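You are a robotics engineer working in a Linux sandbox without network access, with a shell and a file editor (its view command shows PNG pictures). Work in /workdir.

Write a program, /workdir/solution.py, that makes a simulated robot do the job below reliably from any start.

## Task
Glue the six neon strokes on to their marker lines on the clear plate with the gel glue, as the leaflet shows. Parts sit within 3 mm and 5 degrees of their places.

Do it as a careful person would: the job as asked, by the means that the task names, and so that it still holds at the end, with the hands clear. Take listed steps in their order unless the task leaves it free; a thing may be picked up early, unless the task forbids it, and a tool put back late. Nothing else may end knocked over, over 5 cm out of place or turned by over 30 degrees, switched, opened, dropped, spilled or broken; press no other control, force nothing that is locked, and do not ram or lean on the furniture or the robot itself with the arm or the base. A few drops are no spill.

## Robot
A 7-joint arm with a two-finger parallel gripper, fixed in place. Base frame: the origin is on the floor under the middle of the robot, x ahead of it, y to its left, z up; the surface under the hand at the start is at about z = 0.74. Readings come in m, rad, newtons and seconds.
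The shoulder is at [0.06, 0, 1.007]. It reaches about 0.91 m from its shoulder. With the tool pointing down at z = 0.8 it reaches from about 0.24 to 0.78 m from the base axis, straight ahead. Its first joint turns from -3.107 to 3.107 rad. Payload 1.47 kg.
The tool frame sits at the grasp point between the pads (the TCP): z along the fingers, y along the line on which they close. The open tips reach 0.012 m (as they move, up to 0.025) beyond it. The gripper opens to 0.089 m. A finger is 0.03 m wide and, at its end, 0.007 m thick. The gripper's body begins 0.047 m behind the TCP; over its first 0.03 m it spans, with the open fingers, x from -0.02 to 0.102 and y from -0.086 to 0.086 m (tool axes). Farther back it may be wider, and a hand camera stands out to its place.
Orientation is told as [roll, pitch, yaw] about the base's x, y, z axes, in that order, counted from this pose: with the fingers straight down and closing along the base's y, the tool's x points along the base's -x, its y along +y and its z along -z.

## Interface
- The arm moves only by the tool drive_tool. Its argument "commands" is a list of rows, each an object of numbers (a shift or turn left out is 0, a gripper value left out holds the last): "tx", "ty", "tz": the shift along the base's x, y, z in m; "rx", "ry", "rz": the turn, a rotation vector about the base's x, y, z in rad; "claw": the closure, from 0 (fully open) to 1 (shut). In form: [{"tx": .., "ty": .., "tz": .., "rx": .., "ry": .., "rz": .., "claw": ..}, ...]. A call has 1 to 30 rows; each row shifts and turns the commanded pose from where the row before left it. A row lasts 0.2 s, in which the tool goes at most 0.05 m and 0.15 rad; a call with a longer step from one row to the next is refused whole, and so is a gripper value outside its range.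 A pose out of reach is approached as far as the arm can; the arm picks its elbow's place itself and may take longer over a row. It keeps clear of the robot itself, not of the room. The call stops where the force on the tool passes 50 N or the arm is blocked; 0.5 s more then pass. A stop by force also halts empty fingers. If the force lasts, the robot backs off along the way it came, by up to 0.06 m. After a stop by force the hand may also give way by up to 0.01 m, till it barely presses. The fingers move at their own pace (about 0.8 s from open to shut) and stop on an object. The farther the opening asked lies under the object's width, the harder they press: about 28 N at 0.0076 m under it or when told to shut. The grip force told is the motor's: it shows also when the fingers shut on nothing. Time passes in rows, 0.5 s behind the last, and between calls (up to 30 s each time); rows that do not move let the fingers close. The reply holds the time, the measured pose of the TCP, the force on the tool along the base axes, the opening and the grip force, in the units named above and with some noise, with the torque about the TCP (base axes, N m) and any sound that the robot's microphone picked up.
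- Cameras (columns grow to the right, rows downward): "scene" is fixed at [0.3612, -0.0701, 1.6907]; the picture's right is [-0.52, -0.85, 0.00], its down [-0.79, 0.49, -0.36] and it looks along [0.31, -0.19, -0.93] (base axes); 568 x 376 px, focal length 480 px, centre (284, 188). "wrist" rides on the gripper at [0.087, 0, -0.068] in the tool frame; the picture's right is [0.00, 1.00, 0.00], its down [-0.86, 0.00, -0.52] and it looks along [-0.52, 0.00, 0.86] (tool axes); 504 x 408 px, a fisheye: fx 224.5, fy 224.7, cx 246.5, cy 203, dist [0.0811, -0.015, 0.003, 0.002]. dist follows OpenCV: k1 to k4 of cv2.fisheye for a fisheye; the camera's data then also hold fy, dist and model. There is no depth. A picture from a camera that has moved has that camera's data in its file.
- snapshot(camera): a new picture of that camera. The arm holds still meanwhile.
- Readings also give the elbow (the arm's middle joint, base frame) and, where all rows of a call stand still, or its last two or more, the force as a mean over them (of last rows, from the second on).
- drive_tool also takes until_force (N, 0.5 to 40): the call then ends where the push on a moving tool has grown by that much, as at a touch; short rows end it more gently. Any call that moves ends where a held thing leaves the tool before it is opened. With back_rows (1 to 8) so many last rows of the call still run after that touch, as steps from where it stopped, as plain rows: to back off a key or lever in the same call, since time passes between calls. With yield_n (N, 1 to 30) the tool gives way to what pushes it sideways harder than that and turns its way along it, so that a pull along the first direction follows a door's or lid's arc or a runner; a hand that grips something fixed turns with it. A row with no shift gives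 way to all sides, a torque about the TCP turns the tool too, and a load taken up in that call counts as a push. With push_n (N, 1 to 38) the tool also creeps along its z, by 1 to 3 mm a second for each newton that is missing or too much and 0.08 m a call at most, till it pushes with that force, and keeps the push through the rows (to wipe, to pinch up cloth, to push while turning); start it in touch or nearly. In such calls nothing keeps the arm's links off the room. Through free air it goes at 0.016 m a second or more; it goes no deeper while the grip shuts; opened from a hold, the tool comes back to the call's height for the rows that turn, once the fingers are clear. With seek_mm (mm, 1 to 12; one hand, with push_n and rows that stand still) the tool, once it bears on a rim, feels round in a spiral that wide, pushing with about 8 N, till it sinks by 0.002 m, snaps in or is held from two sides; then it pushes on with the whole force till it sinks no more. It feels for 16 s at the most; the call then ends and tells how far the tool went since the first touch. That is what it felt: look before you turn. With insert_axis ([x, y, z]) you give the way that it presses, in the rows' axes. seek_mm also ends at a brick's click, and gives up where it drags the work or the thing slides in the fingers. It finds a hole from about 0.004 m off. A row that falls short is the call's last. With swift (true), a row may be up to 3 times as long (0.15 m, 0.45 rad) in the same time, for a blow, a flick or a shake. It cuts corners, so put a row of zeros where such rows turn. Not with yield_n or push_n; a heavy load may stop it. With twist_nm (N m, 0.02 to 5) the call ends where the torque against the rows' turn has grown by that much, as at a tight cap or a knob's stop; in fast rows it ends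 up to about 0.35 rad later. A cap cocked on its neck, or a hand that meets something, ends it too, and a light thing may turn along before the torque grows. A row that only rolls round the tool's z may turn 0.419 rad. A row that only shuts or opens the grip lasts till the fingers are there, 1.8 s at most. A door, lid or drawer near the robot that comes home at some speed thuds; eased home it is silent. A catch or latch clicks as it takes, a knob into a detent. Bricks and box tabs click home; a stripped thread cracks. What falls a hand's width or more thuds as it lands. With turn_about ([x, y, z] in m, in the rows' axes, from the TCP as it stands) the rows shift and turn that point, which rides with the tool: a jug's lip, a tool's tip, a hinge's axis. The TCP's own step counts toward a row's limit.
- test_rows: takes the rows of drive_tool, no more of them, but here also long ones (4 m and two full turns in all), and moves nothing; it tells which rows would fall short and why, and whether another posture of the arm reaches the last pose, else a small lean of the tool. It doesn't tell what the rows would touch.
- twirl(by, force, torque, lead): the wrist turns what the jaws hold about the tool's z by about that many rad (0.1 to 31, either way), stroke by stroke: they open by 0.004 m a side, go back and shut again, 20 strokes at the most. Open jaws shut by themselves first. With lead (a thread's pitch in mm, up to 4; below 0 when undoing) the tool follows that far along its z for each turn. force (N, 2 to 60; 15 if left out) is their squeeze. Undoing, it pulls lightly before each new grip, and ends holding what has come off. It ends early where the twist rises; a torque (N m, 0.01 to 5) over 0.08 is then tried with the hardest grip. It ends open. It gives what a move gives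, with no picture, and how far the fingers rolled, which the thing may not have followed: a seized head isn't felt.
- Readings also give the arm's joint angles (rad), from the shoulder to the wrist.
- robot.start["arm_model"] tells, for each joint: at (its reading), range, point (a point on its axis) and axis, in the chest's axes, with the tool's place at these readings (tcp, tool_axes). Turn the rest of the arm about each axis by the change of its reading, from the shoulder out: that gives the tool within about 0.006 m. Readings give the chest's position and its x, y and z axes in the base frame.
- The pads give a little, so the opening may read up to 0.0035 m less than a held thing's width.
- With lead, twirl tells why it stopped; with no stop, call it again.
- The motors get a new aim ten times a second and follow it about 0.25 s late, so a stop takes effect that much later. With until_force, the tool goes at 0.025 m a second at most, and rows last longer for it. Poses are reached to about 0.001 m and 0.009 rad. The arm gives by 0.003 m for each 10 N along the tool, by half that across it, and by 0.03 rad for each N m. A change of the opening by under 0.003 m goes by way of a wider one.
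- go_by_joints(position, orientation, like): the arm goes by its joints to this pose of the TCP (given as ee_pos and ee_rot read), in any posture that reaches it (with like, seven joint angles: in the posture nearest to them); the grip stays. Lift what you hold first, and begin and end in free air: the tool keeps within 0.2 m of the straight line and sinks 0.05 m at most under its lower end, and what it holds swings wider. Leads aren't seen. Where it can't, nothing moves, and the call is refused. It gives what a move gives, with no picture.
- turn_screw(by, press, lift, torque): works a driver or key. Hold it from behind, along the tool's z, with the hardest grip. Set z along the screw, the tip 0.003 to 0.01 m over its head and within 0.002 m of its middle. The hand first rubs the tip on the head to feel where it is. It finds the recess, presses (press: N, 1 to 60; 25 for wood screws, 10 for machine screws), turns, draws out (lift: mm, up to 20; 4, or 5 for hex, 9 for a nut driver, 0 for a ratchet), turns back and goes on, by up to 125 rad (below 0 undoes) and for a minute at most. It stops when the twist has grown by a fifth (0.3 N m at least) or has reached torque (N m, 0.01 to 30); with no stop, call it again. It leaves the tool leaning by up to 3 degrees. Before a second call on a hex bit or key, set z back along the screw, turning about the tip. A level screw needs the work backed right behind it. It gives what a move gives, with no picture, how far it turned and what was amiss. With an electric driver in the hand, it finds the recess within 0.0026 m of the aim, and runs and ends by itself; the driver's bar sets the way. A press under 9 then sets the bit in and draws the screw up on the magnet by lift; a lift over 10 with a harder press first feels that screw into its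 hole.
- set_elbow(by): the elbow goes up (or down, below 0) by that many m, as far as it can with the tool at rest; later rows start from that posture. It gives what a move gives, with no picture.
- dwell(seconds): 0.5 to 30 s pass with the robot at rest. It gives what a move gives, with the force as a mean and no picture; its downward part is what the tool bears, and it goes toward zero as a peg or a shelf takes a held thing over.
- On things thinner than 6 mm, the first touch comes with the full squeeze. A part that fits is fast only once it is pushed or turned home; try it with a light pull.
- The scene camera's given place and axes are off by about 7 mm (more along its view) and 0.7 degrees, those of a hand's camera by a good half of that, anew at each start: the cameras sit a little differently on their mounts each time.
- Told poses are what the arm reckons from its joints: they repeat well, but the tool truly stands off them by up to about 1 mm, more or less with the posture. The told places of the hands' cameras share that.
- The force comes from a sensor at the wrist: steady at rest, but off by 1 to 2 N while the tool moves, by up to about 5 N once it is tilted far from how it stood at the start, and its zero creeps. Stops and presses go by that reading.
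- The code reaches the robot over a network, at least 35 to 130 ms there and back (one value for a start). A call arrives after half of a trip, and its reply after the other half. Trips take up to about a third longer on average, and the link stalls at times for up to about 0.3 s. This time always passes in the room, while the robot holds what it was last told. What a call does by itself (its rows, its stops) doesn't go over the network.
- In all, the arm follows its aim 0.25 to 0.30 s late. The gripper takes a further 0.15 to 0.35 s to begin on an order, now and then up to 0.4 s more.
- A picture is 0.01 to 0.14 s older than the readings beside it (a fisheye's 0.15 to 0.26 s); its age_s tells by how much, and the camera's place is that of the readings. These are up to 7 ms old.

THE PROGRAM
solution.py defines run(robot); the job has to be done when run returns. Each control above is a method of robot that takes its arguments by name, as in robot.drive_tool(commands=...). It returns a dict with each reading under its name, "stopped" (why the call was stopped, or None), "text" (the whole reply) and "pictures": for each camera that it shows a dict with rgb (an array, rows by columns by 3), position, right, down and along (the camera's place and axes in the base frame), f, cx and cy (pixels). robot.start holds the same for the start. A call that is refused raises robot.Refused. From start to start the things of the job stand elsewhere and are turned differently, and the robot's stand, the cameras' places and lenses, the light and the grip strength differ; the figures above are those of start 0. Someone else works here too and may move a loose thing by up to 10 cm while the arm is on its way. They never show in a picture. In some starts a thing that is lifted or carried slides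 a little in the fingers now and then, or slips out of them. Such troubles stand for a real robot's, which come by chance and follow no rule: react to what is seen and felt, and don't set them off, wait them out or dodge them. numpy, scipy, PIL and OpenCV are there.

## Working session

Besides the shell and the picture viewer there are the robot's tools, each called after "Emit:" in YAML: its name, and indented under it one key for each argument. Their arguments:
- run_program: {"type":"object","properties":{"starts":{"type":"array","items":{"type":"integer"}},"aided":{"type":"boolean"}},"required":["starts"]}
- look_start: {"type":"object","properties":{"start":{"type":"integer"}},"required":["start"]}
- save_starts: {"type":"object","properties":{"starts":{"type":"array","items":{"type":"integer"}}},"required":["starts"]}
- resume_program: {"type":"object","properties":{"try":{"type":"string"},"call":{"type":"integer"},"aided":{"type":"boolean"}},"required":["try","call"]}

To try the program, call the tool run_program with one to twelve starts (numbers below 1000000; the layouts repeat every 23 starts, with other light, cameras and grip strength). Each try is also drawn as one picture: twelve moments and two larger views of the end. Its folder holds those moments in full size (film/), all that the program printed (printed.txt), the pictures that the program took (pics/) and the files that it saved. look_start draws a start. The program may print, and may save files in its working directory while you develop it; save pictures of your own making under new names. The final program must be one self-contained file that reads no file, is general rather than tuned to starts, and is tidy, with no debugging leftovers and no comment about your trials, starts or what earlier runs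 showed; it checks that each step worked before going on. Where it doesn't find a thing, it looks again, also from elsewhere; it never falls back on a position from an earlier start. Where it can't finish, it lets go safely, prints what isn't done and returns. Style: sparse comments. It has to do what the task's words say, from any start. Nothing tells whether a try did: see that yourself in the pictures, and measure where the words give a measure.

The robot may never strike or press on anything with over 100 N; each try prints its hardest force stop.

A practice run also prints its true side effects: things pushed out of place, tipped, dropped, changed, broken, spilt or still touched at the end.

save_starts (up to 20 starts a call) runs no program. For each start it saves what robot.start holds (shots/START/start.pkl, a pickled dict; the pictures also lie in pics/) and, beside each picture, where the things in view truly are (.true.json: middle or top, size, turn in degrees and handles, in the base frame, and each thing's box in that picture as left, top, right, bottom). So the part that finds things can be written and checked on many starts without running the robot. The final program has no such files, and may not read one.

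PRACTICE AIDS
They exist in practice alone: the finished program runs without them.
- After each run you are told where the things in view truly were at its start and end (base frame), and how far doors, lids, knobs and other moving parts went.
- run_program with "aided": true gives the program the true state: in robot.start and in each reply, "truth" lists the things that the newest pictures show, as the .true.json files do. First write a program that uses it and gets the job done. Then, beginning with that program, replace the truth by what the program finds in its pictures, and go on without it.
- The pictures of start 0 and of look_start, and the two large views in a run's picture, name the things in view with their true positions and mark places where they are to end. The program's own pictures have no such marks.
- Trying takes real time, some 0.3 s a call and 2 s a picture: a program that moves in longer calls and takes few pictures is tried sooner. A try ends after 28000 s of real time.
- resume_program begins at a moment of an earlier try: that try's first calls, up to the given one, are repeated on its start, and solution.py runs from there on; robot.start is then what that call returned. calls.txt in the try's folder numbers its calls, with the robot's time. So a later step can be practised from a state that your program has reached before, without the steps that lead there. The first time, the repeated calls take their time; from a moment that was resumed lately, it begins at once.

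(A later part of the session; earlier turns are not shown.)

```bash
cd /workdir; cat src/10_head.py
```

```text
"""Glue the six neon strokes of the cocktail sign on to their marker lines."""
from contextlib import suppress
from copy import copy
from functools import cached_property, lru_cache
from itertools import islice, product

import cv2
import numpy as np
from scipy.ndimage import map_coordinates
from scipy.optimize import least_squares
from scipy.spatial import cKDTree
from scipy.spatial.transform import Rotation

MM = 0.001
UP = np.array([0.0, 0.0, 1.0])
TABLE_Z = 0.74
PLATE_RISE = 7 * MM
SHOULDER = np.array([0.06, 0.0, 1.007])
MAX_OPENING = 0.0888


class Trouble(Exception):
    """A step did not work."""


class Stuck(Trouble):
    """Something has fallen into the wet glue and set there."""


# ---------------------------------------------------------------- geometry

def pose(position=(0, 0, 0), rotation=None):
    T = np.eye(4)
    T[:3, 3] = position
    if rotation is not None:
        T[:3, :3] = rotation
    return T


def turn(axis, angle):
    return Rotation.from_euler(axis, angle).as_matrix()


def flat_pose(x, y, z, yaw):
    return pose((x, y, z), turn("z", yaw))


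def nudge(v):
    return pose(v[:3], Rotation.from_rotvec(v[3:6]).as_matrix())


def inverse(T):
    return pose(-T[:3, :3].T @ T[:3, 3], T[:3, :3].T)


def apply(T, points):
    return np.asarray(points) @ T[:3, :3].T + T[:3, 3]


def shifted(T, by):
    return pose(T[:3, 3] + by, T[:3, :3])


def tilt_of(T):
    return np.arccos(np.clip(T[2, 2], -1, 1))


def yaw_of(T):
    return np.arctan2(T[1, 0], T[0, 0])


def wrap(angle):
    return (angle + np.pi) % (2 * np.pi) - np.pi


def norm(v):
    return np.linalg.norm(v, axis=-1)


def at_height(xy, z):
    xy = np.asarray(xy, float)
    return np.concatenate([xy, np.broadcast_to(z, xy.shape[:-1])[..., None]], axis=-1)


DOWN = np.diag([-1.0, 1.0, -1.0])


def hand(position, yaw, lean=0.0):
    """Tool pose; the camera looks along yaw, and lean swings the fingertips that way."""
    return pose(position, turn("z", yaw) @ turn("y", -lean) @ DOWN)


def bearing(position):
    return np.arctan2(position[1] - SHOULDER[1], position[0] - SHOULDER[0])


def outward(position):
    a = bearing(position)
    return np.array([np.cos(a), np.sin(a), 0.0])


# ---------------------------------------------------------------- the sign

def arc(centre, radius, angles):
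    return np.asarray(centre) + radius * np.c_[np.cos(angles), np.sin(angles)]


def bent(a, b, c, radius):
    a, b, c = (np.array(p, float) for p in (a, b, c))
    u, v = (a - b) / norm(a - b), (c - b) / norm(c - b)
    half = np.arccos(u @ v) / 2
    centre = b + (u + v) / norm(u + v) * radius / np.sin(half)
    first, last = (np.arctan2(*(b + w * radius / np.tan(half) - centre)[::-1]) for w in (u, v))
    return np.vstack([a, arc(centre, radius, first + wrap(last - first) * np.linspace(0, 1, 6)), c])


HALF_WIDTH, HEIGHT = 4 * MM, 16 * MM
LEVELS = np.array([0, 3, 6, 9, 12, 13.2, 14.3, 15.2, 15.8]) * MM
SEEN_HIGHER, SEEN_SHORTER = 0.8 * MM, 0.5 * MM  # edges are lost in shadow and blur


def half_width(z):
    return np.sqrt(np.maximum(HALF_WIDTH ** 2 - np.maximum(z - HEIGHT + HALF_WIDTH, 0) ** 2, 0))


class Stroke:
    """A wall with a round top. Its frame is the plate's, moved to the middle of its foot.

    dots are shares of its length. A hold is a place on the wall (mm from the start, or from the end
    if below 0) or, across the curl, a direction and a shift."""
    half, height, tip_rise = HALF_WIDTH, HEIGHT, 4 * MM

    def __init__(self, name, colour, line_mm, dots, holds):
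        self.name, self.colour, self.thing = name, colour, self
        line = np.array(line_mm, float) * MM
        self.runs = np.r_[0, np.cumsum(norm(np.diff(line, axis=0)))]
        self.length = self.runs[-1]
        self.straight = len(line) == 2
        self.line = line
        middle = self.along(np.linspace(0, self.length, 50))[0].mean(0)
        self.line = line - middle
        self.home = pose(at_height(middle, 0))
        self.homes = [self.home, self.home @ flat_pose(0, 0, 0, np.pi)] if self.straight else [self.home]
        self.dots = np.array(dots) * self.length
        self.holds = [self._wall_hold(h * MM) if np.isscalar(h) else self._span_hold(*h) for h in holds]
        self.spine = self.along(np.linspace(0, self.length, int(self.length / (2 * MM)) + 1))[0]
        self.core = at_height(self.spine[1:-1], self.height / 2)
        self.hull = self.skin([0.0], 5 * MM)

    def _wall_hold(self, s):
        p, t = self.along(s % self.length)
        return flat_pose(*p, 0, np.arctan2(t[1], t[0])), 2 * self.half

    def _span_hold(self, degrees, shift_mm):
        centre = at_height(CURL_CENTRE * MM, 0) - self.home[:3, 3]
        place = pose(centre, turn("z", np.radians(degrees + 90))) @ pose((shift_mm * MM, 0, 0))
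        return place, 2 * (CURL_RADIUS * MM + HALF_WIDTH)

    def along(self, s):
        def point(q):
            return np.stack([np.interp(q, self.runs, self.line[:, k]) for k in (0, 1)], axis=-1)

        tangent = point(s + 1.5 * MM) - point(s - 1.5 * MM)
        return point(s), tangent / norm(tangent)[..., None]

    def offsets(self, xy):
        """How far points lie aside of the line, and beyond its ends."""
        legs = np.diff(self.line, axis=0) / np.diff(self.runs)[:, None]
        starts = self.line[:-1]
        ahead = xy @ legs.T - (starts * legs).sum(1)
        normals = legs[:, ::-1] * [1, -1]
        aside = xy @ normals.T - (starts * normals).sum(1)
        gaps = np.hypot(aside, ahead - np.clip(ahead, 0, np.diff(self.runs)))
        leg = gaps.argmin(-1)[..., None]
        gap, aside, run = (np.take_along_axis(a, leg, -1)[..., 0] for a in (gaps, aside, ahead + self.runs[:-1]))
        beyond = np.maximum(-run, run - self.length)
        return np.where(beyond > 0, np.abs(aside), gap), beyond

    def gaps(self, origin, rays):
        """How far these rays pass by; below 0 where they meet the stroke."""
        sink = np.maximum(-rays[:, 2:], 0.05)
        runs = (origin[2] - SEEN_HIGHER - LEVELS) / sink
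        aside, beyond = self.offsets(origin[:2] + rays[:, None, :2] * runs[..., None])
        return np.maximum(aside - half_width(LEVELS), beyond + SEEN_SHORTER).min(1)

    def on_cut_end(self, origin, rays):
        """Which of these rays meet one of the cut ends, where the colour is broken by the wires."""
        hit = np.zeros(len(rays), bool)
        for p, t, side in zip(*self.along(np.array([0, self.length])), (-1, 1)):
            end = inverse(flat_pose(*p, 0, np.arctan2(*(side * t)[::-1])))
            o, d = apply(end, origin), rays @ end[:3, :3].T
            q = o + d * (o[0] / np.maximum(-d[:, :1], 1e-6))
            hit |= (o[0] > 0) & (np.abs(q[:, 1]) < self.half + 2 * MM) & (np.abs(q[:, 2] - 4 * MM) < 8 * MM)
        return hit

    def could_cover(self, points):
        return 0.6 < np.sqrt(points.var(0).sum() / self.spine.var(0).sum()) < 1.9

    def rough_yaw(self, points):
        return min(np.radians(np.arange(0, 360, 8)),
                   key=lambda a: (cKDTree(self.spine).query(points @ turn("z", a)[:2, :2])[0] ** 2).sum())

    def skin(self, levels, step=1.5 * MM):
        p, t = self.along(np.linspace(0, self.length, int(self.length / step) + 1))
        n = t[:, ::-1] * [1, -1]
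        return np.vstack([at_height(p + side * half_width(z) * n, z) for z in levels for side in (-1, 1)])


CURL_CENTRE, CURL_RADIUS = np.array([-58.0, 52.0]), 21
STROKES = [
    Stroke("blue vee", "blue", bent((-58, 25), (0, -33), (58, 25), 12), (0.12, 0.5, 0.88), (50, -50, 40, -40, 22, -22)),
    Stroke("long blue stroke", "blue", [(-62, 40), (62, 40)], (0.2, 0.5, 0.8), (62, 45, -45, 25, -25)),
    Stroke("short green stroke", "green", [(0, -38), (0, -72)], (0.27, 0.73), (17,)),
    Stroke("long green stroke", "green", [(-36, -83), (36, -83)], (0.2, 0.8), (36, 13, -13, 8, -8)),
    Stroke("orange curl", "orange", arc(CURL_CENTRE, CURL_RADIUS, np.radians(np.linspace(-5, 205, 15))),
           (0.25, 0.75), ((10, 0), (12, 5), (14, 7))),
    Stroke("pink hook", "pink", bent((12, 50), (28, 78), (66, 84), 15), (0.3, 0.8), (-15, -11, 10, 13, 16)),
]


class Bottle:
    """The glue bottle's yellow body between two heights. Its frame is at the nozzle's tip."""
    name, colour = "glue bottle", "yellow"
    RADIUS, TOP, ROUNDING = 12.7 * MM, 97 * MM, 4 * MM

    def __init__(self, low, high):
        self.low, self.high = low, high
        self.core = at_height(np.zeros((12, 2)), np.linspace(low + 6 * MM, self.TOP - 6 * MM, 12))
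        self.hull = np.vstack([(0, 0, 0), at_height(arc((0, 0), self.RADIUS, np.arange(6)), low)])

    def gaps(self, origin, rays):
        nearest = -(rays[:, :2] @ origin[:2]) / np.maximum(norm(rays[:, :2]) ** 2, 0.01)
        p = origin + rays[:, None] * (nearest[:, None] + np.linspace(-0.04, 0.04, 81))[..., None]
        q = np.stack([norm(p[..., :2]) - self.RADIUS, p[..., 2] - self.high], axis=-1) + self.ROUNDING
        rounded = norm(np.maximum(q, 0)) + np.minimum(q.max(-1), 0) - self.ROUNDING
        return np.maximum(rounded, self.low - p[..., 2]).min(1)

    def could_cover(self, points):
        return 10 * MM < np.sqrt(points.var(0).sum()) < 80 * MM

    def rough_yaw(self, _points):
        return 0.0


BOTTLE, BOTTLE_IN_HOLDER = Bottle(31.8 * MM, 95 * MM), Bottle(46 * MM, Bottle.TOP)
HOLDER_FLOOR, HOLDER_DEPTH = 12 * MM, 48 * MM


class Fallen(Stroke):
    """Something straight that lies on its side: a stroke with its round edge to +y, the bottle with its nozzle to +x.

    upright is the thing's own frame in this one."""

    def __init__(self, thing):
        angles = np.radians(np.arange(0, 181, 15))
        if thing is BOTTLE:
            length, self.half, self.height = thing.TOP - thing.low, thing.RADIUS, 2 * thing.RADIUS
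            self.left = self.half * np.sin(angles)
            self.right = -self.left
            self.upright = pose((thing.TOP - length / 2, 0, self.half), turn("y", -np.pi / 2) @ turn("z", np.pi))
        else:
            length, self.half, self.height, self.tip_rise = thing.length, HEIGHT / 2, 2 * HALF_WIDTH, 1.5 * MM
            self.left, self.right = self.half - HALF_WIDTH * (1 - np.sin(angles)), -self.half
            self.upright = pose((0, -self.half, HALF_WIDTH), turn("x", -np.pi / 2)) @ inverse(thing.holds[0][0])
        self.levels = self.height * (1 - np.cos(angles)) / 2
        super().__init__(thing.name, thing.colour, [(0, 0), (length / MM, 0)], (),
                         length / MM * np.array([0.5, 0.35, 0.65, 0.22, 0.78, 0.05, 0.95]))
        self.thing = thing

    def gaps(self, origin, rays):
        runs = (origin[2] - self.levels) / np.maximum(-rays[:, 2:], 0.05)
        x, y = origin[0] + rays[:, :1] * runs, origin[1] + rays[:, 1:2] * runs
        return np.max([y - self.left, self.right - y, np.abs(x) - self.length / 2], axis=0).min(1)


class Tumbled(Stroke):
    """A stroke in any attitude. Its holds are at half its height, across its walls or from its foot to its top.

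    Turned over by twin, it has nearly the same outline."""

    def __init__(self, thing):
        vars(self).update(vars(thing), hull=thing.skin([0.0, HEIGHT], 5 * MM))
        chord, middle = self.line[-1] - self.line[0], pose(HEIGHT / 2 * UP)
        between = flat_pose(*(self.line[0] + chord / 2), HEIGHT / 2, np.arctan2(chord[1], chord[0]))
        self.twin = between @ pose(rotation=turn("y", np.pi)) @ inverse(between)
        self.holds = [(place @ middle, width) for place, width in thing.holds[:4]] + [
            (self._wall_hold(share * self.length)[0] @ middle @ pose(rotation=turn("x", np.pi / 2)), HEIGHT)
            for share in (0.5, 0.2, 0.8)]

    def gaps(self, origin, rays):
        def distance(runs):
            p = origin + rays[:, None] * runs[..., None]
            aside, beyond = self.offsets(p[..., :2])
            wall = np.hypot(aside, np.maximum(p[..., 2] - HEIGHT + HALF_WIDTH, 0)) - HALF_WIDTH
            return np.max([wall, beyond, -p[..., 2]], axis=0)

        reach = norm(self.hull).max() + 4 * MM
        runs = np.arange(-reach, reach, 4 * MM) - (rays @ origin)[:, None]
        nearest = np.take_along_axis(runs, distance(runs).argmin(1)[:, None], 1)
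        return distance(nearest + np.linspace(-3.6, 3.6, 13) * MM).min(1)


FALLEN = {thing: Fallen(thing) for thing in [BOTTLE] + [s for s in STROKES if s.straight]}
TUMBLED = {stroke: Tumbled(stroke) for stroke in STROKES}
```

```bash
cd /workdir; cat src/60_room.py
```

```text
# ---------------------------------------------------------------- the room and the hand in it

PLATE_HALF = np.array([0.112, 0.117])
HOLDER_WALL, HOLDER_FOOT = 22 * MM, 42 * MM
CLUTTER_HEIGHT = 30 * MM
FINGER_HALF = 15 * MM


def finger_reach(opening):
    return 0.025 - 0.013 * (max(opening - 0.015, 0) / (MAX_OPENING - 0.015)) ** 2


def box_points(x, y, z, step):
    sides = [np.linspace(a, b, int(np.ceil((b - a) / step)) + 1) for a, b in (x, y, z)]
    p = np.stack(np.meshgrid(*sides), axis=-1).reshape(-1, 3)
    return p[np.any((p == p.min(0)) | (p == p.max(0)), axis=1)]


@lru_cache
def hand_points(opening):
    half, tip = opening / 2, finger_reach(opening)
    wing = max(0.065, half + 0.044)
    finger = np.vstack([box_points((-FINGER_HALF, FINGER_HALF), (half, half + 0.0065), (0, tip), 5 * MM),
                        box_points((-0.01, 0.01), (half, half + 0.013), (-0.012, tip - 0.011), 7 * MM),
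                        box_points((-0.018, 0.018), (half, half + 0.02), (-0.042, -0.012), 0.015)])
    return np.vstack([finger, finger * [1, -1, 1],
                      box_points((-0.02, 0.02), (-wing, wing), (-0.077, -0.044), 0.012),
                      box_points((-0.035, 0.035), (-0.068, 0.068), (-0.12, -0.077), 0.02),
                      box_points((0.02, 0.104), (-0.03, 0.03), (-0.1, -0.047), 0.02),
                      box_points((-0.055, 0.055), (-0.055, 0.055), (-0.32, -0.12), 0.04)])


class Room:
    """What stands where. things holds the poses of the strokes and of whatever has fallen."""

    def __init__(self, plate, holder, leaflets, bare):
        self.plate, self.holder, self.leaflets = plate, holder, leaflets
        self.things = {}
        self.bottle_home = True
        self.bare = bare
        self.to_clutter = None

    @property
    def table(self):
        return self.plate[2, 3] - PLATE_RISE

    def with_thing(self, shape, T):
        room = copy(self)
        room.things = {**self.things, shape: T}
        return room

    def others(self, shape):
        return [(s, T) for s, T in self.things.items() if s.name != shape.name]

    def forget(self, shape):
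        self.things = dict(self.others(shape))

    def on_look_alike(self, shape, points):
        """Which points, seen from above, lie on another thing of the shape's colour."""
        hit = np.zeros(points.shape[:-1], bool)
        for other, T in self.others(shape):
            if other.colour == shape.colour:
                hit |= np.max(other.offsets((points[..., :2] - T[:2, 3]) @ T[:2, :2]), axis=0) < other.half + 5 * MM
        return hit

    def by_the_plate(self, points, margin=0.0):
        return np.all(np.abs(apply(inverse(self.plate), points)[..., :2]) < PLATE_HALF + margin, axis=-1)

    def flat_on_table(self, shape):
        foot = apply(self.things[shape], shape.hull)
        return np.abs(foot[:, 2] - self.table).max() < 3 * MM and not self.by_the_plate(foot).any()

    def note_clutter(self):
        """Whatever is neither bare table nor one of the known things counts as low clutter."""
        grid = area_grid(CELL, self.table)
        known = self.by_the_plate(grid, CELL) | (norm(grid[..., :2] - self.holder[:2, 3]) < HOLDER_FOOT + 8 * MM)
        for shape, T in self.things.items():
            known |= shape.offsets(apply(inverse(T), grid)[..., :2])[0] < shape.half + 8 * MM
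        self.bare |= known
        clutter = cv2.morphologyEx((~self.bare).astype(np.uint8), cv2.MORPH_OPEN, np.ones((3, 3), np.uint8))
        self.to_clutter = (cv2.distanceTransform(1 - clutter, cv2.DIST_L2, 5) - 1) * CELL

    def clearance(self, points, ignore=()):
        """The least room between these points and anything, beyond a margin that suits that thing."""
        h = points[:, 2] - self.table
        gaps = [h.min() - 1.2 * MM]
        for leaflet in self.leaflets:
            p = apply(inverse(leaflet), points)
            face = (h * LEAFLET_SLOPE - p[:, 0]) / np.hypot(1, LEAFLET_SLOPE)
            gaps.append(np.max([face - 5 * MM, np.abs(p[:, 1]) - LEAFLET_WIDTH / 2 - 0.03,
                                h - LEAFLET_HEIGHT - 0.01], axis=0).min())
        aside = norm(points[:, :2] - self.holder[:2, 3])
        gaps.append(np.maximum(aside - HOLDER_WALL, h - HOLDER_FLOOR - HOLDER_DEPTH - 2 * MM).min())
        gaps.append(np.maximum(aside - HOLDER_FOOT, h - 8 * MM).min())
        if self.bottle_home and BOTTLE not in ignore:
            gaps.append(np.maximum(aside - 0.021, h - HOLDER_FLOOR - BOTTLE.TOP - 8 * MM).min())
        low, h = points[h < 0.06], h[h < 0.06]
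        if len(low):
            outside = (np.abs(apply(inverse(self.plate), low)[:, :2]) - PLATE_HALF).max(1)
            gaps.append(np.maximum(outside, h - PLATE_RISE - 1.5 * MM).min())
            cells = ((low[:, :2] - AREA_LOW) / CELL).T
            gaps.append(np.maximum(map_coordinates(self.to_clutter, cells, order=1), h - CLUTTER_HEIGHT).min())
            for shape, T in self.things.items():
                p = apply(inverse(T), low)
                p = p[norm(p) < 0.1]
                if shape not in ignore and len(p):
                    aside, beyond = shape.offsets(p[:, :2])
                    above = np.abs(p[:, 2] - shape.height / 2) - shape.height / 2
                    gaps.append(np.max([aside - shape.half, beyond, above], axis=0).min() - 1.5 * MM)
        return min(gaps)

    def allows(self, T, opening, ignore=(), rise=0.0, leeway=0.0):
        """Whether the hand can stand at T, and go straight up from there by rise."""
        top = shifted(T, rise * UP)
        if min(spare_reach(T), spare_reach(top)) < 0.012 or not 0.25 < to_polar(T)[5] < 2 * np.pi - 0.25:
            return False
        return all(self.clearance(apply(P, hand_points(opening)), ignore) >= -leeway for P in (T, top))


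# ---------------------------------------------------------------- choosing grips

LEANS = (0, 0.15, 0.3, 0.45, 0.6, -0.15, -0.3, -0.45, -0.6)
ROLLS = (0.15, -0.15, 0.3, -0.3, 0.4, -0.4, 0.5, -0.5)
LIFT, RAKE_RISE, TURNING_ROOM = 0.04, 0.025, 0.036
BOTTLE_GRIP_HEIGHT, BOTTLE_LIFT = 0.084, 0.06


class Grip:
    """A way to hold a shape. Rolled, the hand takes it from the side and tips it part of the way into line."""

    def __init__(self, shape, rank, flip, lean, roll=0.0):
        place, self.width = shape.holds[rank]
        self.shape, self.roll = shape, roll
        self.spread, self.slack = self.width + (0.009 if roll else 0.014), self.width + 0.005
        tip, slant, band = finger_reach(self.width), abs(lean), 5 * MM
        ahead = min(band / max(np.tan(slant), 1e-6), 2 * FINGER_HALF / np.cos(slant) - band * np.tan(slant))
        corner = -np.copysign((ahead - band * np.tan(slant)) / 2, lean)
        rise = min(shape.tip_rise, (4 - min(slant / 0.3, 1)) * MM)
        lowest = np.array([np.copysign(FINGER_HALF, lean), 0, tip])
        self.place = place @ flat_pose(0, 0, 0, flip)
        self.upright = hand((corner, 0, rise), 0, lean) @ pose(-lowest)
        self.cost = 0.25 * rank + 2.5 * slant + 6 * abs(roll)

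    def rolled(self, T, roll, opening):
        if not roll:
            return T @ self.place @ self.upright
        middle = self.shape.height / 2 * UP
        tool = pose(middle, turn("x", roll)) @ pose(-middle) @ self.upright
        sunk = min(apply(tool, hand_points(opening))[:, 2].min() - 1.5 * MM, 0)
        return T @ self.place @ shifted(tool, -sunk * UP)

    def taking(self, T):
        return self.rolled(T, self.roll, self.spread)

    def holding(self, T):
        """The tool's pose when it holds the shape standing at T."""
        return self.rolled(T, 0.65 * self.roll, self.slack)

    def can_take(self, room, T, leeway=0.0):
        return room.allows(self.taking(T), self.spread, [self.shape] if self.roll else [], LIFT, leeway)

    def can_leave(self, room, T):
        return room.allows(self.holding(T), self.slack, [self.shape], LIFT)


def grips(shape, leans=LEANS, rolls=(0.0,)):
    return sorted((Grip(shape, rank, flip, lean, roll) for rank in range(len(shape.holds))
                   for flip in (0, np.pi) for lean in leans for roll in rolls), key=lambda grip: grip.cost)


def placing_ways(room, stroke):
    """Each grip and home with which the stroke can be stood on its line, the best first."""
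    T = room.things.get(stroke, room.plate)

    def cost(way):
        grip, home = way
        return grip.cost + 0.12 * abs(to_polar(grip.taking(T))[5] - to_polar(grip.holding(room.plate @ home))[5])

    return sorted(((grip, home) for grip in grips(stroke) for home in stroke.homes
                   if grip.can_leave(room, room.plate @ home)), key=cost)


def free_spots(room, shape, near):
    """Bare places on the table in easy reach, the nearest first."""
    b = bearing(room.plate[:3, 3])
    spots = [from_polar([r, b + a, room.table, 0, 0, 1])[:3, 3]
             for r in np.arange(0.38, 0.65, 0.04) for a in np.arange(-1.04, 1.05, 0.08)]
    reach = norm(shape.spine).max() + 0.035
    disc = at_height(np.vstack([arc((0, 0), r, np.arange(0, 6.28, 0.2)) for r in np.arange(0, reach, 0.008)]), 4 * MM)
    spots.sort(key=lambda p: norm(p - near) + norm(p - room.plate[:3, 3]))
    return (p for p in spots if room.clearance(p + disc, [shape]) > 0)


def resting_place(room, shape, wanted, can_leave, near):
    """A pose on the table where the shape can be left and then taken with a wanted grip; None if there is none."""
    for spot in islice(free_spots(room, shape, near), 8):
        for yaw in np.radians([0, 30, -30, 60, -60, 90, -90, 120, -120, 150, -150, 180]):
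            T = pose(spot, room.plate[:3, :3] @ turn("z", yaw))
            if can_leave(T) and (not wanted or any(g.can_take(room.with_thing(shape, T), T) for g in wanted)):
                return T
    return None


def staging_way(room, shape, wanted):
    """A grip that takes the shape as it lies, and a better place to leave it; None if there is none."""
    T, choice = room.things[shape], grips(shape, rolls=(0.0, *ROLLS) if shape.height >= HEIGHT else (0.0,))
    for leeway in (0, 3 * MM, 7 * MM):
        for grip in islice((g for g in choice if g.can_take(room, T, leeway)), 4):
            rest = resting_place(room, shape, wanted, lambda R: grip.can_leave(room, R), T[:3, 3])
            if rest is not None:
                return grip, rest
    return None


def on_end(grip, spot, side):
    """A fallen stroke's pose on its cut end, and tool poses that go round it from its edges to its walls.

    The hand stays to one side of the arm's plane, where the wrist would flip."""
    fallen, axis = grip.shape, pose((0, 0, HALF_WIDTH))
    yaw = bearing(spot) + np.pi + 1.3 * side - grip.place[0, 0] * np.pi / 4
    T = pose(spot + fallen.length / 2 * UP, turn("z", yaw) @ turn("y", np.pi / 2) @ grip.place[:3, :3].T)
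    return T @ inverse(axis), [T @ pose((0, -2.5 * MM * share, 0), turn("x", -share * np.pi / 2))
                               @ grip.taking(inverse(axis)) for share in np.linspace(0, 1, 13)]


def upending_ways(room, fallen):
    """Each grip, spot and side with which a fallen stroke can be stood on end and taken anew."""
    spots = (p for p in free_spots(room, fallen, room.things[fallen][:3, 3]) if norm(p[:2] - SHOULDER[:2]) > 0.45)
    for spot in islice(spots, 16):
        for side in (1, -1):
            ways = [(grip, spot, side) for grip in grips(fallen, [0.6])
                    if all(room.allows(P, TURNING_ROOM, [fallen], LIFT) for P in on_end(grip, spot, side)[1][::6])]
            if len(ways) > 1:
                return ways[:2]
    raise Trouble(f"there is no room to stand the {fallen.name} up")


class Pinch(Grip):
    """A way to hold a tumbled stroke that lies at T. Closing fingers that are not square to it turn it into line."""

    def __init__(self, shape, width, T, square, tool):
        self.shape, self.width, self.spread, self.slack = shape, width, width + 0.012, width + 0.005
        self.open, self.closed, self.roll, self.cost = inverse(T) @ tool, inverse(T) @ square, 0.0, 0.0

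    def taking(self, T):
        return T @ self.open

    def holding(self, T):
        return T @ self.closed


def pinches(room, shape, share):
    """Each pinch that can take the tumbled stroke as it lies, with the hand rolled by this share of its slant."""
    T = room.things[shape]
    for (place, width), side in product(shape.holds, (1, -1)):
        hold = T @ place
        x, y, z = side * hold[:3, 1]
        slant, yaw = np.arcsin(np.clip(z, -1, 1)), np.arctan2(-x, y)
        frames = [pose(hold[:3, 3], turn("xz", (k * slant, yaw))) for k in (1, share)]
        for lean, spot in product((0.6, 0.3, 0, -0.3, -0.6), ((0, 8), (8, 8), (-8, 8), (10, 4), (-10, 4), (0, 4))):
            tool = hand((0, 0, 0), 0, lean) @ pose((spot[0] * MM, 0, spot[1] * MM - finger_reach(width)))
            grip = Pinch(shape, width, T, frames[0] @ tool, frames[1] @ tool)
            if abs(z) < 0.65 and grip.can_take(room, T) and room.allows(grip.taking(T), width, [shape]):
                yield grip


def turning_way(room, shape):
    """A pinch, and a pose to leave the tumbled stroke in, that bring it as near upright as one move can."""
    T, ways = room.things[shape], []
    for grip in list(pinches(room, shape, 1.0)) or pinches(room, shape, 0.0):
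        pinch_axis = grip.holding(T)[:3, 1]
        axis = np.cross(pinch_axis, UP) if shape.straight else pinch_axis
        for axis in [np.cross(T[:3, 2], UP)] if tilt_of(T) < 2.6 else [axis, -axis]:
            for angle in np.arange(min(tilt_of(T), 1.6), -0.1, -0.1):
                R = pose(rotation=Rotation.from_rotvec(angle * axis / norm(axis)).as_matrix() @ T[:3, :3])
                R = shifted(R, -apply(R, shape.hull)[:, 2].min() * UP)
                fall = max(2.5 * MM - apply(grip.holding(R), hand_points(grip.width))[:, 2].min(), 0)
                if fall < 0.012 and grip.holding(R)[2, 2] < -0.5:
                    cost = 30 * fall + 15 * apply(R, shape.core)[:, 2].mean() - angle
                    ways.append((cost, grip, shifted(R, fall * UP)))
                    break
    for _, grip, R in sorted(ways, key=lambda way: way[0])[:12]:
        def can_leave(S):
            return abs(grip.holding(S @ R)[:3, 2] @ outward(S[:3, 3])) < 0.4 and grip.can_leave(room, S @ R)

        rest = resting_place(room, shape, [], can_leave, T[:3, 3])
        if rest is not None:
            return grip, rest @ R
    return None


def raking_way(room, shape):
    """A tool pose with the shut fingertips behind a thing, and a shift that rakes the thing into the open."""
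    core = apply(room.things[shape], shape.core)
    middle = core.mean(0)
    way = (next(free_spots(room, shape, middle), SHOULDER) - middle) * [1, 1, 0]
    spots = core[np.argsort(norm(core - middle))][::len(core) // 6]
    for rise, angle in product((3 * MM, shape.height - 4 * MM), (0, 0.4, -0.4, 0.8, -0.8, 1.2, -1.2, 1.6, -1.6)):
        ahead = turn("z", angle) @ way / norm(way)
        gaps = [room.clearance(core + run * ahead, [shape]) for run in np.arange(0, 0.07, 0.01)]
        if min(gaps) < min(gaps[0], 2 * MM) - 0.5 * MM:
            continue
        for spot, behind, lean, winding in product(spots, (0.012, 0.02, 0.03), (0.3, 0.6, 0.9), (0, 0.6, -0.6)):
            tip = at_height(spot[:2], room.table + rise) - behind * ahead
            tool = hand(tip, bearing(tip) + np.pi + winding, -lean) @ pose((FINGER_HALF, 0, -finger_reach(0)))
            shift = (behind + 0.04) * ahead
            if room.allows(tool, 0.0, rise=RAKE_RISE) and room.allows(shifted(tool, shift), 0.0, [shape]):
                return tool, shift
    raise Trouble(f"the {shape.name} lies where the hand cannot get at it")


def uprighting_ways(room):
    """Each grip on the fallen bottle, and winding, with which it can be turned upright into its holder."""
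    fallen = FALLEN[BOTTLE]
    return [(grip, winding) for grip in (Grip(fallen, 3, np.pi, lean) for lean in (-0.75, -0.65, -0.55))
            for winding in (0.3, -0.3, 0.6, -0.6)
            if room.allows(grip.holding(bottle_at(room.holder[:3, 3], winding) @ inverse(fallen.upright)), 0.05,
                           [fallen], BOTTLE_LIFT)]


def bottle_ways(room, dots):
    """Hand poses, in the bottle's frame, and windings that reach the holder and all these dots."""
    for lean in np.arange(0.4, 0.95, 0.05):
        grip = hand((0, 0, BOTTLE_GRIP_HEIGHT), 0, lean)
        for winding in (0.3, -0.3, 0.6, -0.6):
            if all(room.allows(bottle_at(p, winding) @ grip, 0.05, [BOTTLE], rise)
                   for p, rise in [(room.holder[:3, 3], BOTTLE_LIFT)] + [(p, LIFT) for p in dots]):
                yield grip, winding


def bottle_at(tip, winding):
    return flat_pose(*tip, bearing(tip) + winding)
```

```bash
cd /workdir; cat src/20_view.py src/30_strokes.py
```

```text
# ---------------------------------------------------------------- pictures

def told_place(picture):
    u, _, vt = np.linalg.svd(np.array([picture[k] for k in ("right", "down", "along")], float).T)
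    return pose(picture["position"], u @ vt)


class View:
    """A picture with its camera. mount is the shared correction of that camera's told pose."""

    def __init__(self, picture, told, mount):
        self.rgb = np.asarray(picture["rgb"])
        self.told, self.mount = told, mount
        self.focal = np.array([picture["f"], picture.get("fy", picture["f"])], float)
        self.centre = np.array([picture["cx"], picture["cy"]], float)
        self.fisheye = np.array(picture["dist"], float) if picture.get("model") == "fisheye" else None
        self.size = np.array(self.rgb.shape[1::-1])

    @property
    def camera(self):
        return self.told @ nudge(self.mount)

    @cached_property
    def table_light(self):
        return np.percentile(self.rgb[::4, ::4].max(2), 75)

    @cached_property
    def shade(self):
        return cv2.GaussianBlur(self.rgb.astype(np.float32), (0, 0), 0.6).max(2) / self.table_light

    @cached_property
    def chroma(self):
        """Red against green and blue against both, where 0 is the table's tint."""
        log = np.log(cv2.GaussianBlur(self.rgb.astype(np.float32), (0, 0), 0.6) + 6)
        chroma = log @ np.array([[1, -0.5], [-1, -0.5], [0, 1]], np.float32)
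        return chroma - np.median(chroma[self.shade > 0.4][::7], axis=0)

    @cached_property
    def sharpness(self):
        """How much steeper the strongest edges are in fine than in coarse."""
        light = np.log(self.rgb[..., 1].astype(np.float32) + 20)
        fine, coarse = (np.hypot(cv2.Sobel(soft, -1, 1, 0), cv2.Sobel(soft, -1, 0, 1))
                        for soft in (cv2.GaussianBlur(light, (0, 0), blur) for blur in (0.7, 2)))
        edges = fine > np.percentile(fine, 99)
        return np.median(fine[edges] / coarse[edges])

    @cached_property
    def plain(self):
        """1 where the picture is as bright and colourless as the table."""
        return ((self.shade > 0.55) & (norm(self.chroma) < 0.3)).astype(np.float32)

    def _stretch(self, angle):
        return 1 + angle ** 2 * np.polyval(self.fisheye[::-1], angle ** 2)

    def project(self, points):
        q = apply(inverse(self.camera), points)
        if self.fisheye is None:
            return q[..., :2] / np.maximum(q[..., 2:], 1e-3) * self.focal + self.centre
        r = norm(q[..., :2]) + 1e-12
        angle = np.minimum(np.arctan2(r, q[..., 2]), 1.6)
        return q[..., :2] * (angle * self._stretch(angle) / r)[..., None] * self.focal + self.centre

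    def local_rays(self, pixels):
        m = (np.asarray(pixels, float) - self.centre) / self.focal
        r = norm(m) + 1e-12
        angle = np.arctan(r)
        if self.fisheye is not None:
            for _ in range(10):
                angle = r / self._stretch(angle)
        return at_height(m * (np.sin(angle) / r)[..., None], np.cos(angle))

    def rays(self, pixels):
        return self.local_rays(pixels) @ self.camera[:3, :3].T

    def on_level(self, pixels, z):
        origin, d = self.camera[:3, 3], self.rays(pixels)
        return origin + d * ((z - origin[2]) / np.minimum(d[..., 2:], -0.02))

    def sample(self, image, pixels):
        return map_coordinates(image, [pixels[..., 1], pixels[..., 0]], order=1, mode="nearest")

    def warp(self, image, points):
        pixels = self.project(points).astype(np.float32)
        return cv2.remap(image, pixels[..., 0], pixels[..., 1], cv2.INTER_LINEAR)


# ---------------------------------------------------------------- the plate

AREA_LOW, AREA_HIGH = np.array([0.15, -0.8]), np.array([1.1, 0.8])


def area_grid(step, z):
    x, y = (np.arange(AREA_LOW[k], AREA_HIGH[k], step) for k in (0, 1))
    return at_height(np.stack(np.meshgrid(x, y, indexing="ij"), axis=-1), z)


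def spot_plate(view):
    """Match the marker drawing in a picture seen from above; gives (score, x, y, yaw)."""
    step, half = 2 * MM, 62
    grid = area_grid(step, TABLE_Z + PLATE_RISE)
    top = view.warp(view.rgb[..., 1].astype(np.float32), grid) + 4
    ground = cv2.morphologyEx(top, cv2.MORPH_CLOSE, np.ones((7, 7)))
    dark = cv2.GaussianBlur(np.clip(1 - top / ground - 0.1, 0, 0.5), (0, 0), 1.6)
    dark += np.random.default_rng(0).normal(0, 0.01, dark.shape).astype(np.float32)

    def match(yaw, image, corner):
        template = np.zeros((2 * half + 1,) * 2, np.float32)
        for s in STROKES:
            p = apply(flat_pose(0, 0, 0, yaw) @ s.home, at_height(s.line, 0))[:, 1::-1] / step + half
            cv2.polylines(template, [np.int32(p * 16)], False, 1.0, 2, shift=4)
        scores = cv2.matchTemplate(image, cv2.GaussianBlur(template, (0, 0), 1.6), cv2.TM_CCOEFF_NORMED)
        return scores.max(), corner + np.unravel_index(scores.argmax(), scores.shape), yaw

    _, cell, yaw = max((match(a, dark, np.zeros(2, int)) for a in np.radians(np.arange(0, 360, 6))),
                       key=lambda m: m[0])
    corner = np.maximum(cell - 5, 0)
    patch = dark[corner[0]:cell[0] + 2 * half + 6, corner[1]:cell[1] + 2 * half + 6]
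    score, cell, yaw = max((match(yaw + a, patch, corner) for a in np.radians(np.arange(-4, 5))),
                           key=lambda m: m[0])
    return (score, *(AREA_LOW + (cell + half) * step), yaw)


def line_probes(stroke):
    """Points on a marker line, the way to search from each, and which of them are its ends."""
    p, t = stroke.along(np.arange(4 * MM, stroke.length - 3 * MM, 4 * MM))
    ends, out = stroke.along(np.array([0, stroke.length]))
    return (np.vstack([p, ends]) + stroke.home[:2, 3],
            np.vstack([t[:, ::-1] * [1, -1], out * [[-1], [1]]]),
            np.arange(len(p) + 2) >= len(p))


def dark_line_offset(profile, is_end):
    """Index of a dark line's middle, or of its end, in a profile with 0.25 mm steps."""
    if is_end:
        dark, light = np.median(profile[:12]), profile[-20:-8]
        level = (dark + np.median(light)) / 2
        k = np.argmax(profile > level)
        if dark > 0.55 * np.median(light) or light.min() < 0.8 * np.median(light) or k < 8:
            return None
        return k - (profile[k] - level) / (profile[k] - profile[k - 1])
    k = np.argmin(profile[10:-10]) + 10
    dim, bright = sorted((profile[:k].max(), profile[k:].max()))
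    if profile[k] >= 0.55 * dim or dim < 0.7 * bright:
        return None
    level = (profile[k] + dim) / 2
    a, b = k - np.argmax(profile[k::-1] > level), k + np.argmax(profile[k:] > level)
    a = a + (profile[a] - level) / (profile[a] - profile[a + 1])
    b = b - (profile[b] - level) / (profile[b] - profile[b - 1])
    return (a + b) / 2 if 14 < b - a < 28 else None


def line_marks(view, plate, strokes):
    """Where the bare lines show in a picture: plate points, search ways and camera rays."""
    points, ways, is_end = (np.concatenate(a) for a in zip(*map(line_probes, strokes)))
    steps = np.arange(-32, 33) * 0.25 * MM
    pixels = view.project(apply(plate, at_height(points[:, None] + ways[:, None] * steps[:, None], 0)))
    profiles = view.sample(view.rgb[..., 1].astype(float), pixels)
    sharp = norm(pixels[:, -1] - pixels[:, 0]) > 8
    inside = np.all((pixels > 0) & (pixels < view.size - 1), axis=(1, 2))
    found, seen = [], []
    for i in np.flatnonzero(sharp & inside):
        k = dark_line_offset(profiles[i], is_end[i])
        if k is not None:
            found.append(i)
            seen.append([np.interp(k, np.arange(len(steps)), pixels[i, :, c]) for c in (0, 1)])
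    return points[found], ways[found], view.local_rays(np.reshape(seen, (-1, 2)))


def line_misfit(camera, plate, marks):
    points, ways, rays = marks
    T = inverse(plate) @ camera
    d = rays @ T[:3, :3].T
    hit = T[:2, 3] - d[:, :2] * T[2, 3] / d[:, 2:]
    return ((hit - points) * ways).sum(1) / MM


def slide_on_lines(view, plate, strokes):
    """The plate pose, shifted by up to 2 cm to where this picture shows its lines."""
    points, ways, is_end = (np.concatenate(a) for a in zip(*map(line_probes, strokes)))
    span = np.arange(-20, 21, 2) * MM
    shifts = np.stack(np.meshgrid(span, span), axis=-1).reshape(-1, 1, 2)
    left, middle, right = (
        np.log(view.sample(view.rgb[..., 1] + 8.0, view.project(apply(plate, at_height(
            points[~is_end] + side * ways[~is_end] + shifts, 0))))) for side in (-6 * MM, 0, 6 * MM))
    score = np.clip(np.minimum(left, right) - middle, 0, 1).sum(1)
    return plate @ pose(at_height(shifts[score.argmax(), 0], 0))


def calibrate(views, plate, level_known):
    """Fit the plate's pose and the wrist camera's mount to the lines in several pictures."""
    mount, level = views[0].mount, plate[2, 3]
    for k in range(4):
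        marks = [line_marks(v, plate if k else slide_on_lines(v, plate, STROKES), STROKES) for v in views]

        def unpack(x):
            return x[:6], plate @ flat_pose(*x[6:])

        def misfit(x):
            m, p = unpack(x)
            prior = np.r_[m / np.repeat([0.02, 0.04], 3), (p[2, 3] - level) / (0.02 * MM if level_known else 0.01)]
            return np.concatenate([line_misfit(v.told @ nudge(m), p, k) for v, k in zip(views, marks)] + [prior])

        fit = least_squares(misfit, np.r_[mount, np.zeros(4)], loss="soft_l1", f_scale=0.3, x_scale=MM)
        mount[:], plate = unpack(fit.x)
    good = int((np.abs(fit.fun) < 1.0).sum())
    if good < 40 * len(views) or good < 0.75 * len(fit.fun):
        raise Trouble("the marker lines do not show clearly")
    return plate


def track_plate(view, plate, strokes, in_the_way):
    """The plate's pose, trimmed by the lines of these strokes, and how many marks bear it out."""
    spread = np.array([1.5 * MM, 1.5 * MM, 0.004])
    marks = line_marks(view, plate, strokes)
    for shape, T in in_the_way:
        camera = inverse(T) @ view.camera
        marks = [m[shape.gaps(camera[:3, 3], marks[2] @ camera[:3, :3].T) > 2 * MM] for m in marks]

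    def place(x):
        return plate @ flat_pose(*(x * spread)[:2], 0, x[2] * spread[2])

    fit = least_squares(lambda x: np.r_[line_misfit(view.camera, place(x), marks), x / 2], np.zeros(3),
                        loss="soft_l1", f_scale=0.3)
    return place(fit.x), int((np.abs(fit.fun[:-3]) < 0.7).sum())


def dot_shows(view, plate, stroke, s):
    """Whether the line is covered by something pale at this place."""
    spots = stroke.along(s + np.arange(-3, 4) * MM)[0]
    return view.sample(view.shade, view.project(apply(plate @ stroke.home, at_height(spots, MM)))).max() > 0.55
# ---------------------------------------------------------------- finding coloured things

TINTS = {"blue": (-0.45, 0.65), "green": (-0.62, -0.08), "pink": (0.52, 0.1), "orange": (0.5, -0.8),
         "yellow": (0.13, -1.3)}


def colour_mask(view, colour, closing):
    tint = np.array(TINTS[colour])
    along, across = (view.chroma @ w / (tint @ tint) for w in (tint, tint[::-1] * [1, -1]))
    mask = (along > 0.42) & (np.abs(across) < 0.1 + 0.22 * along)
    return cv2.morphologyEx(mask.astype(np.uint8), cv2.MORPH_CLOSE, np.ones((closing, closing), np.uint8))


def trace(view, contour):
    """Outline pixels moved to the middle of their colour step, and which may be a hiding thing's edge."""
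    way = (np.roll(contour, -2, 0) - np.roll(contour, 2, 0))[:, ::-1] * [-1, 1]
    way = way / (norm(way)[:, None] + 1e-6)
    pixels = (contour[:, None] + way[:, None] * np.arange(-1.5, 4.1, 0.5)[:, None]).astype(np.float32)
    profile = cv2.remap(view.rgb.astype(np.float32), pixels[..., 0], pixels[..., 1], cv2.INTER_LINEAR)
    apart = norm(profile - profile[:, -1:])
    apart /= apart[:, :7].max(1, keepdims=True) + 1e-6
    reach = np.clip(0.5 * np.clip(2 * apart[:, 1:] - 0.5, 0, 1).sum(1) - 1.25, -0.5, 2.5)
    light = profile.max(2) / view.table_light
    doubtful = (light[:, -3:].min(1) < 0.3) | (light[:, 4:].min(1) < np.minimum(0.25, 0.7 * light[:, 0]))
    doubtful |= np.any((contour < 3) | (contour > view.size - 4), axis=1)
    return contour + way * np.where(doubtful, 0, reach)[:, None], doubtful


def contours(mask):
    found = cv2.findContours(mask, cv2.RETR_EXTERNAL, cv2.CHAIN_APPROX_NONE)[0]
    return [c[:, 0] for c in found if cv2.contourArea(c) >= 10]


class Outline:
    """The edge of some coloured spots in one picture, for fitting a shape to."""

    def __init__(self, view, mask, spots):
        pixels, doubtful = (np.concatenate(a) for a in zip(*(trace(view, c) for c in spots)))
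        every = len(pixels) // 250 + 1
        self.view, self.mask, self.origin = view, mask, view.camera[:3, 3]
        self.rays, self.doubtful = view.rays(pixels[::every]), doubtful[::every]

    def gaps(self, shape, T):
        return shape.gaps(apply(inverse(T), self.origin), self.rays @ T[:3, :3])

    def keep(self, chosen):
        self.rays, self.doubtful = self.rays[chosen], self.doubtful[chosen]

    def agreement(self, shape, T):
        """0 to 1: the share of the outline that lies on the shape's, times that of the shape in colour."""
        allowed = 0.5 * MM + 0.8 * norm(T[:3, 3] - self.origin) / self.view.focal[0]
        on_edge = np.abs(self.gaps(shape, T)[~self.doubtful]) < allowed
        core = self.view.project(apply(T, shape.core))
        coloured = self.view.sample(self.mask, core) > 0
        lit = self.view.sample(self.view.shade, core) > 0.3
        return on_edge.sum() / (len(on_edge) + 1) * coloured.sum() / max((coloured | lit).sum(), 1)


def fit(shape, outlines, start, spread, pivot=np.eye(4)):
    """The best pose near start; spread tells how far it may be shifted and turned in the pivot's frame."""
    free, doubtful = np.flatnonzero(spread), np.concatenate([o.doubtful for o in outlines])
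    weight = np.sqrt(max(len(doubtful) / len(outlines) / 60, 1))

    def place(x):
        step = np.zeros(6)
        step[free] = x[1:] * np.asarray(spread)[free]
        return start @ pivot @ nudge(step) @ inverse(pivot)

    def misfit(x):
        T = place(x)
        gaps = np.concatenate([o.gaps(shape, T) for o in outlines]) / MM - 0.3 * x[0]
        gaps = np.where(doubtful, np.maximum(gaps - 0.3, 0), gaps)
        return np.r_[gaps / (0.25 + gaps ** 2) ** 0.25 * 2, weight * x]

    return place(least_squares(misfit, np.zeros(len(free) + 1), xtol=1e-3, ftol=1e-3, max_nfev=25).x)


ANYHOW = (0.02, 0.02, 0.02, 0.5, 0.5, 0.5)
ASKEW = (0.02, 0.02, 0.01, 0.1, 0.1, 0.5)
SLOPING = (0.02, 0.02, 0.01, 0, 0.15, 0.5)
ON_LEVEL = (0.02, 0.02, 0, 0, 0, 0.5)
UPRIGHT = (0.01, 0.01, 0, 0, 0, 0)
SAGGED = (0.1 * MM, 0.4 * MM, 0.01, 0.004, 0, 0.01)
ROLLED = (0.01, 0.4 * MM, 0.01, 0.004, 0, 0.01)
SWUNG = (1 * MM, 0.4 * MM, 0.01, 0.004, 0.1, 0)


def sightings(shape, view, z):
    """(score, pose) for each spot that could be this shape, standing at height z."""
    mask, found = colour_mask(view, shape.colour, 3), []
    for spot in contours(mask):
        points = view.on_level(spot[::len(spot) // 100 + 1], z + shape.core[:, 2].mean())[:, :2]
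        middle = points.mean(0)
        if norm(middle - SHOULDER[:2]) > 1.0 or not shape.could_cover(points - middle):
            continue
        outline = Outline(view, mask, [spot])
        T = fit(shape, [outline], flat_pose(*middle, z, shape.rough_yaw(points - middle)), ON_LEVEL)
        found.append((outline.agreement(shape, T) * (1 - outline.doubtful.mean()), T))
    return found


def find(shape, views, z):
    """Where the pictures agree that the shape stands, or None."""
    seen = [s for view in views for s in sightings(shape, view, z) if s[0] > 0.5]

    def support(sighting):
        return sum(score ** 4 for score, T in seen if norm(T[:3, 3] - sighting[1][:3, 3]) < 8 * MM) + sighting[0]

    best = max(seen, key=support, default=None)
    return best[1] if best and support(best) > 1.2 else None


def outline_near(shape, view, T, others):
    """The outline of the shape's colour around T, less that of look-alikes; None if there is none."""
    mask = colour_mask(view, shape.colour, 7)
    core = cKDTree(view.project(apply(T, shape.core)))
    spots = [c for c in contours(mask) if core.query(c)[0].min() < 40]
    if not spots:
        return None
    outline = Outline(view, mask, spots)
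    for other, place in others:
        if other.colour == shape.colour:
            outline.keep(outline.gaps(other, place) > 1.5 * MM)
    return outline


def refit(shape, views, start, spread, others=(), pivot=np.eye(4)):
    """(agreement, pose) of a shape that is expected near start; others are look-alikes with their poses."""
    outlines, T = [o for o in (outline_near(shape, view, start, others) for view in views) if o], start
    for limit in (12 * MM, 4 * MM):
        for outline in outlines:
            outline.keep(outline.gaps(shape, T) < limit)
        outlines = [o for o in outlines if (~o.doubtful).sum() >= 12]
        if len(outlines) < min(len(views), 2):
            return 0.0, start
        T = fit(shape, outlines, start if limit > 5 * MM else T, spread, pivot)
        if isinstance(shape, Stroke) and not isinstance(shape, Tumbled):
            for o in outlines:
                o.doubtful |= shape.on_cut_end(apply(inverse(T), o.origin), o.rays @ T[:3, :3])
    return np.mean([o.agreement(shape, T) for o in outlines]), T


def mismatch(stroke, view, T, others):
    """The area (pixels) where the picture belies the stroke's pose: its colour outside it, or none inside."""
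    corners = view.project(apply(T, stroke.skin([0.0, HEIGHT], 5 * MM)))
    low, high = (np.clip(c, 0, view.size - 1).astype(int) for c in (corners.min(0) - 25, corners.max(0) + 25))
    pixels = np.stack(np.meshgrid(*(np.arange(a, b + 1, 2) for a, b in zip(low, high))), axis=-1)
    rays, window = view.rays(pixels.reshape(-1, 2)), (pixels[..., 1], pixels[..., 0])

    def gaps(shape, place):
        return shape.gaps(apply(inverse(place), view.camera[:3, 3]), rays @ place[:3, :3]).reshape(pixels.shape[:2])

    gap, coloured = gaps(stroke, T), colour_mask(view, stroke.colour, 9)[window] > 0
    spots = cv2.connectedComponents(coloured.astype(np.uint8))[1]
    extra = np.isin(spots, spots[coloured & (gap < 0)]) & (gap > 2 * MM)
    for other, place in others:
        if other.colour == stroke.colour:
            extra &= gaps(other, place) > 2.5 * MM
    missing = (gap < -1.5 * MM) & ~coloured & (view.shade[window] > 0.45)
    return 4 * int(cv2.morphologyEx((extra | missing).astype(np.uint8), cv2.MORPH_OPEN, np.ones((2, 2))).sum())


def pinch_of(shape, in_hand):
    """The frame, in the thing's own, in which it can sag and swing between the pads."""
    tool = inverse(in_hand)
    spot = shape.core[norm(shape.core - apply(tool, (0, 0, 0.015))).argmin()]
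    return flat_pose(*spot, np.arctan2(-tool[0, 1], tool[1, 1]))
```

```bash
cd /workdir; cat dev/t78.py; cat dev/exp_curl.py; cat dev/dbg.py
```

```text
exec(open('/workdir/dev/load.py').read())
import re,sys
s=STROKES[4]; rows=[]
for d in sorted(glob.glob('runs/051_*')):
    L=pickle.load(open(d+'/log.pkl','rb')); cur=None
    for line in open(d+'/out.txt'):
        w=line.split()
        if len(w)>2 and w[2] in('CLOSED','LIFTED','carry','PRESSED'):
            c=L[int(w[1][1:])]; t={t['name']:t for t in c['truth']}.get(TN[s.name])
            if w[2]=='CLOSED': cur=[]
            if cur is None or not t or not c['held']: cur=None; continue
            v=mkview(c['pic'],c['mount'],c['tool'],c['told']); start=c['tool']@c['in_hand']; tool=inverse(c['in_hand'])
            pinch=flat_pose(*(at_height(CURL_CENTRE*MM,.01)-s.home[:3,3]),np.arctan2(-tool[0,1],tool[1,1])); F=(start@pinch)[:3,:3]
            sc,T=refit(s,[v],start,(.005,.3*MM,0,0,0,.05),[],pinch)
            e=(t['centre']-centre(s,start))@F*1000
            cur.append([e[0],e[2],t['tilt'],((centre(s,T)-centre(s,start))@F)[0]*1000,c['opening']*1000-49])
            if w[2]=='PRESSED' and len(cur)==4: rows.append(cur)
A=np.array(rows); print(A.shape); np.set_printoptions(precision=1)
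print('true x sd',A[:,:,0].std(0),'resid mean',(A[:,:,3]-A[:,:,0]).mean(0),'sd',(A[:,:,3]-A[:,:,0]).std(0))
for a in A:
    if np.abs(a[:,0]).max()>1.7 or np.abs(a[:,1]).max()>2.5: print(' | '.join(' '.join(f'{x:5.1f}' for x in r) for r in a))
_grasp = Job.grasp
def grasp2(self, thing, *a):
    _grasp(self, thing, *a)
    if thing is STROKES[4]:
        self.arm.wait(0.5); self.arm.look(); dbg("CLOSED", round(self.arm.opening, 4), dbg_err(thing, self.held_at))
Job.grasp = grasp2
_ways = placing_ways
def placing_ways(room, stroke):
    return [w for w in _ways(room, stroke) if w[0].cost > 0.2]
def work(self):
    self.persist(self.survey, 3); s = STROKES[4]; room = self.room; rng = np.random.default_rng(1)
    def once(_):
        self.put_away()
        grip, home = self.lay_ready(s)
        self.take(grip)
        self.arm.wait(0.5); self.arm.look(); dbg("LIFTED", round(self.arm.opening, 4), dbg_err(s, self.held_at))
        self.carry(room.plate @ home); dbg("carry", s.name, 0, round(self.arm.opening, 4), dbg_err(s, self.held_at))
        self.lower(room.plate @ home); self.arm.look(); dbg("PRESSED", round(self.arm.opening, 4), dbg_err(s, self.held_at))
        self.arm.fingers(0); self.arm.rise(LIFT)
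        self.lay_aside()
    for k in range(9): self.persist(once, 4)
Job.work = work
import pickle
DBG = dict(log=[], out=[], truth={}, job=None)
TN = dict(zip([s.name for s in STROKES] + ['glue bottle'], ['blue neon vee', 'long blue neon stroke', 'short green neon stroke', 'long green neon stroke', 'orange neon curl', 'pink neon hook', 'gel glue bottle']))
np.set_printoptions(precision=2, suppress=True, linewidth=170)
def show(T): return np.r_[T[:3, 3] * 1000, np.degrees(Rotation.from_matrix(T[:3, :3]).as_rotvec())].round(1)
def dbg(*a):
    line = f"{DBG['job'].arm.time:6.1f} p{len(DBG['log']) - 1} " + ' '.join(map(str, a))
    DBG['out'].append(line); open('out.txt', 'a').write(line + '\n')
def dbg_start(job): DBG.update(job=job, log=[], out=[], truth={})
def dbg_look(arm, camera):
    r = arm.robot.snapshot(camera=camera); job = DBG['job']
    DBG['truth'] = {t['name']: t for t in r.get('truth') or []}
    DBG['log'].append(dict(cam=camera, pic=r['pictures'][camera], tool=arm.tool, told=arm.view(r['pictures'][camera], camera).told, opening=arm.opening, truth=r.get('truth'), time=arm.time, mount=arm.mounts['wrist'].copy(),
        held=job.held and job.held.name, in_hand=job.in_hand, plate=job.room and job.room.plate, strokes=job.room and {s.name: T for s, T in job.room.things.items()}))
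    return arm.view(r['pictures'][camera], camera)
def dbg_err(thing, T):
    t = {t['name']: t for t in DBG['job'].arm.reading.get('truth') or []}.get(TN[thing.name]) and DBG['truth'].get(TN[thing.name]) or DBG['truth'].get(TN[thing.name])
    if not t: return ''
    if isinstance(thing, Fallen): return f"err {((apply(T @ thing.upright, (0, 0, .0485 if thing.thing is BOTTLE else .008)) - t['centre']) * 1000).round(1)} tilt {t['tilt']}"
    if isinstance(thing, Tumbled): return f"err {((apply(T, (thing.hull.min(0) + thing.hull.max(0)) / 2) - t['centre']) * 1000).round(1)} tilt {t['tilt']} / {np.degrees(tilt_of(T)):.0f}"
    if thing is BOTTLE: return f"err {((apply(T, (0, 0, .0485)) - t['centre']) * 1000).round(1)} tilt {t['tilt']}"
    k = thing.skin([0.0])[:, :2]; c = apply(T, np.r_[(k.min(0) + k.max(0)) / 2, .008])
    dy = np.degrees(wrap(yaw_of(T) - np.radians(t['yaw']))); dy = (dy + 90) % 180 - 90 if thing.straight else dy
    return f"err {((c - t['centre']) * 1000).round(1)} {dy:.0f} tilt {t['tilt']}"
def dbg_survey(job, views):
    dbg('survey', show(job.room.plate), 'found', len(job.room.things), 'leaflets', [show(l)[[0, 1, 5]].tolist() for l in job.room.leaflets], 'mount', job.arm.mounts['wrist'] * 1000)
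def dbg_end(job):
    pickle.dump(DBG['log'], open('log.pkl', 'wb'))
def dbg_true(stroke):
    t, p = DBG['truth'].get(TN[stroke.name]), DBG['truth'].get('marked clear plate')
    if not t or not p: return ''
    k = stroke.skin([0.0])[:, :2]; c = apply(flat_pose(*p['centre'], np.radians(p['yaw'])) @ stroke.home, np.r_[(k.min(0) + k.max(0)) / 2, .01])
    return f"TRUE {((t['centre'] - c) * 1000).round(1)} {t['yaw'] - p['yaw']} tilt {t['tilt']}"
```

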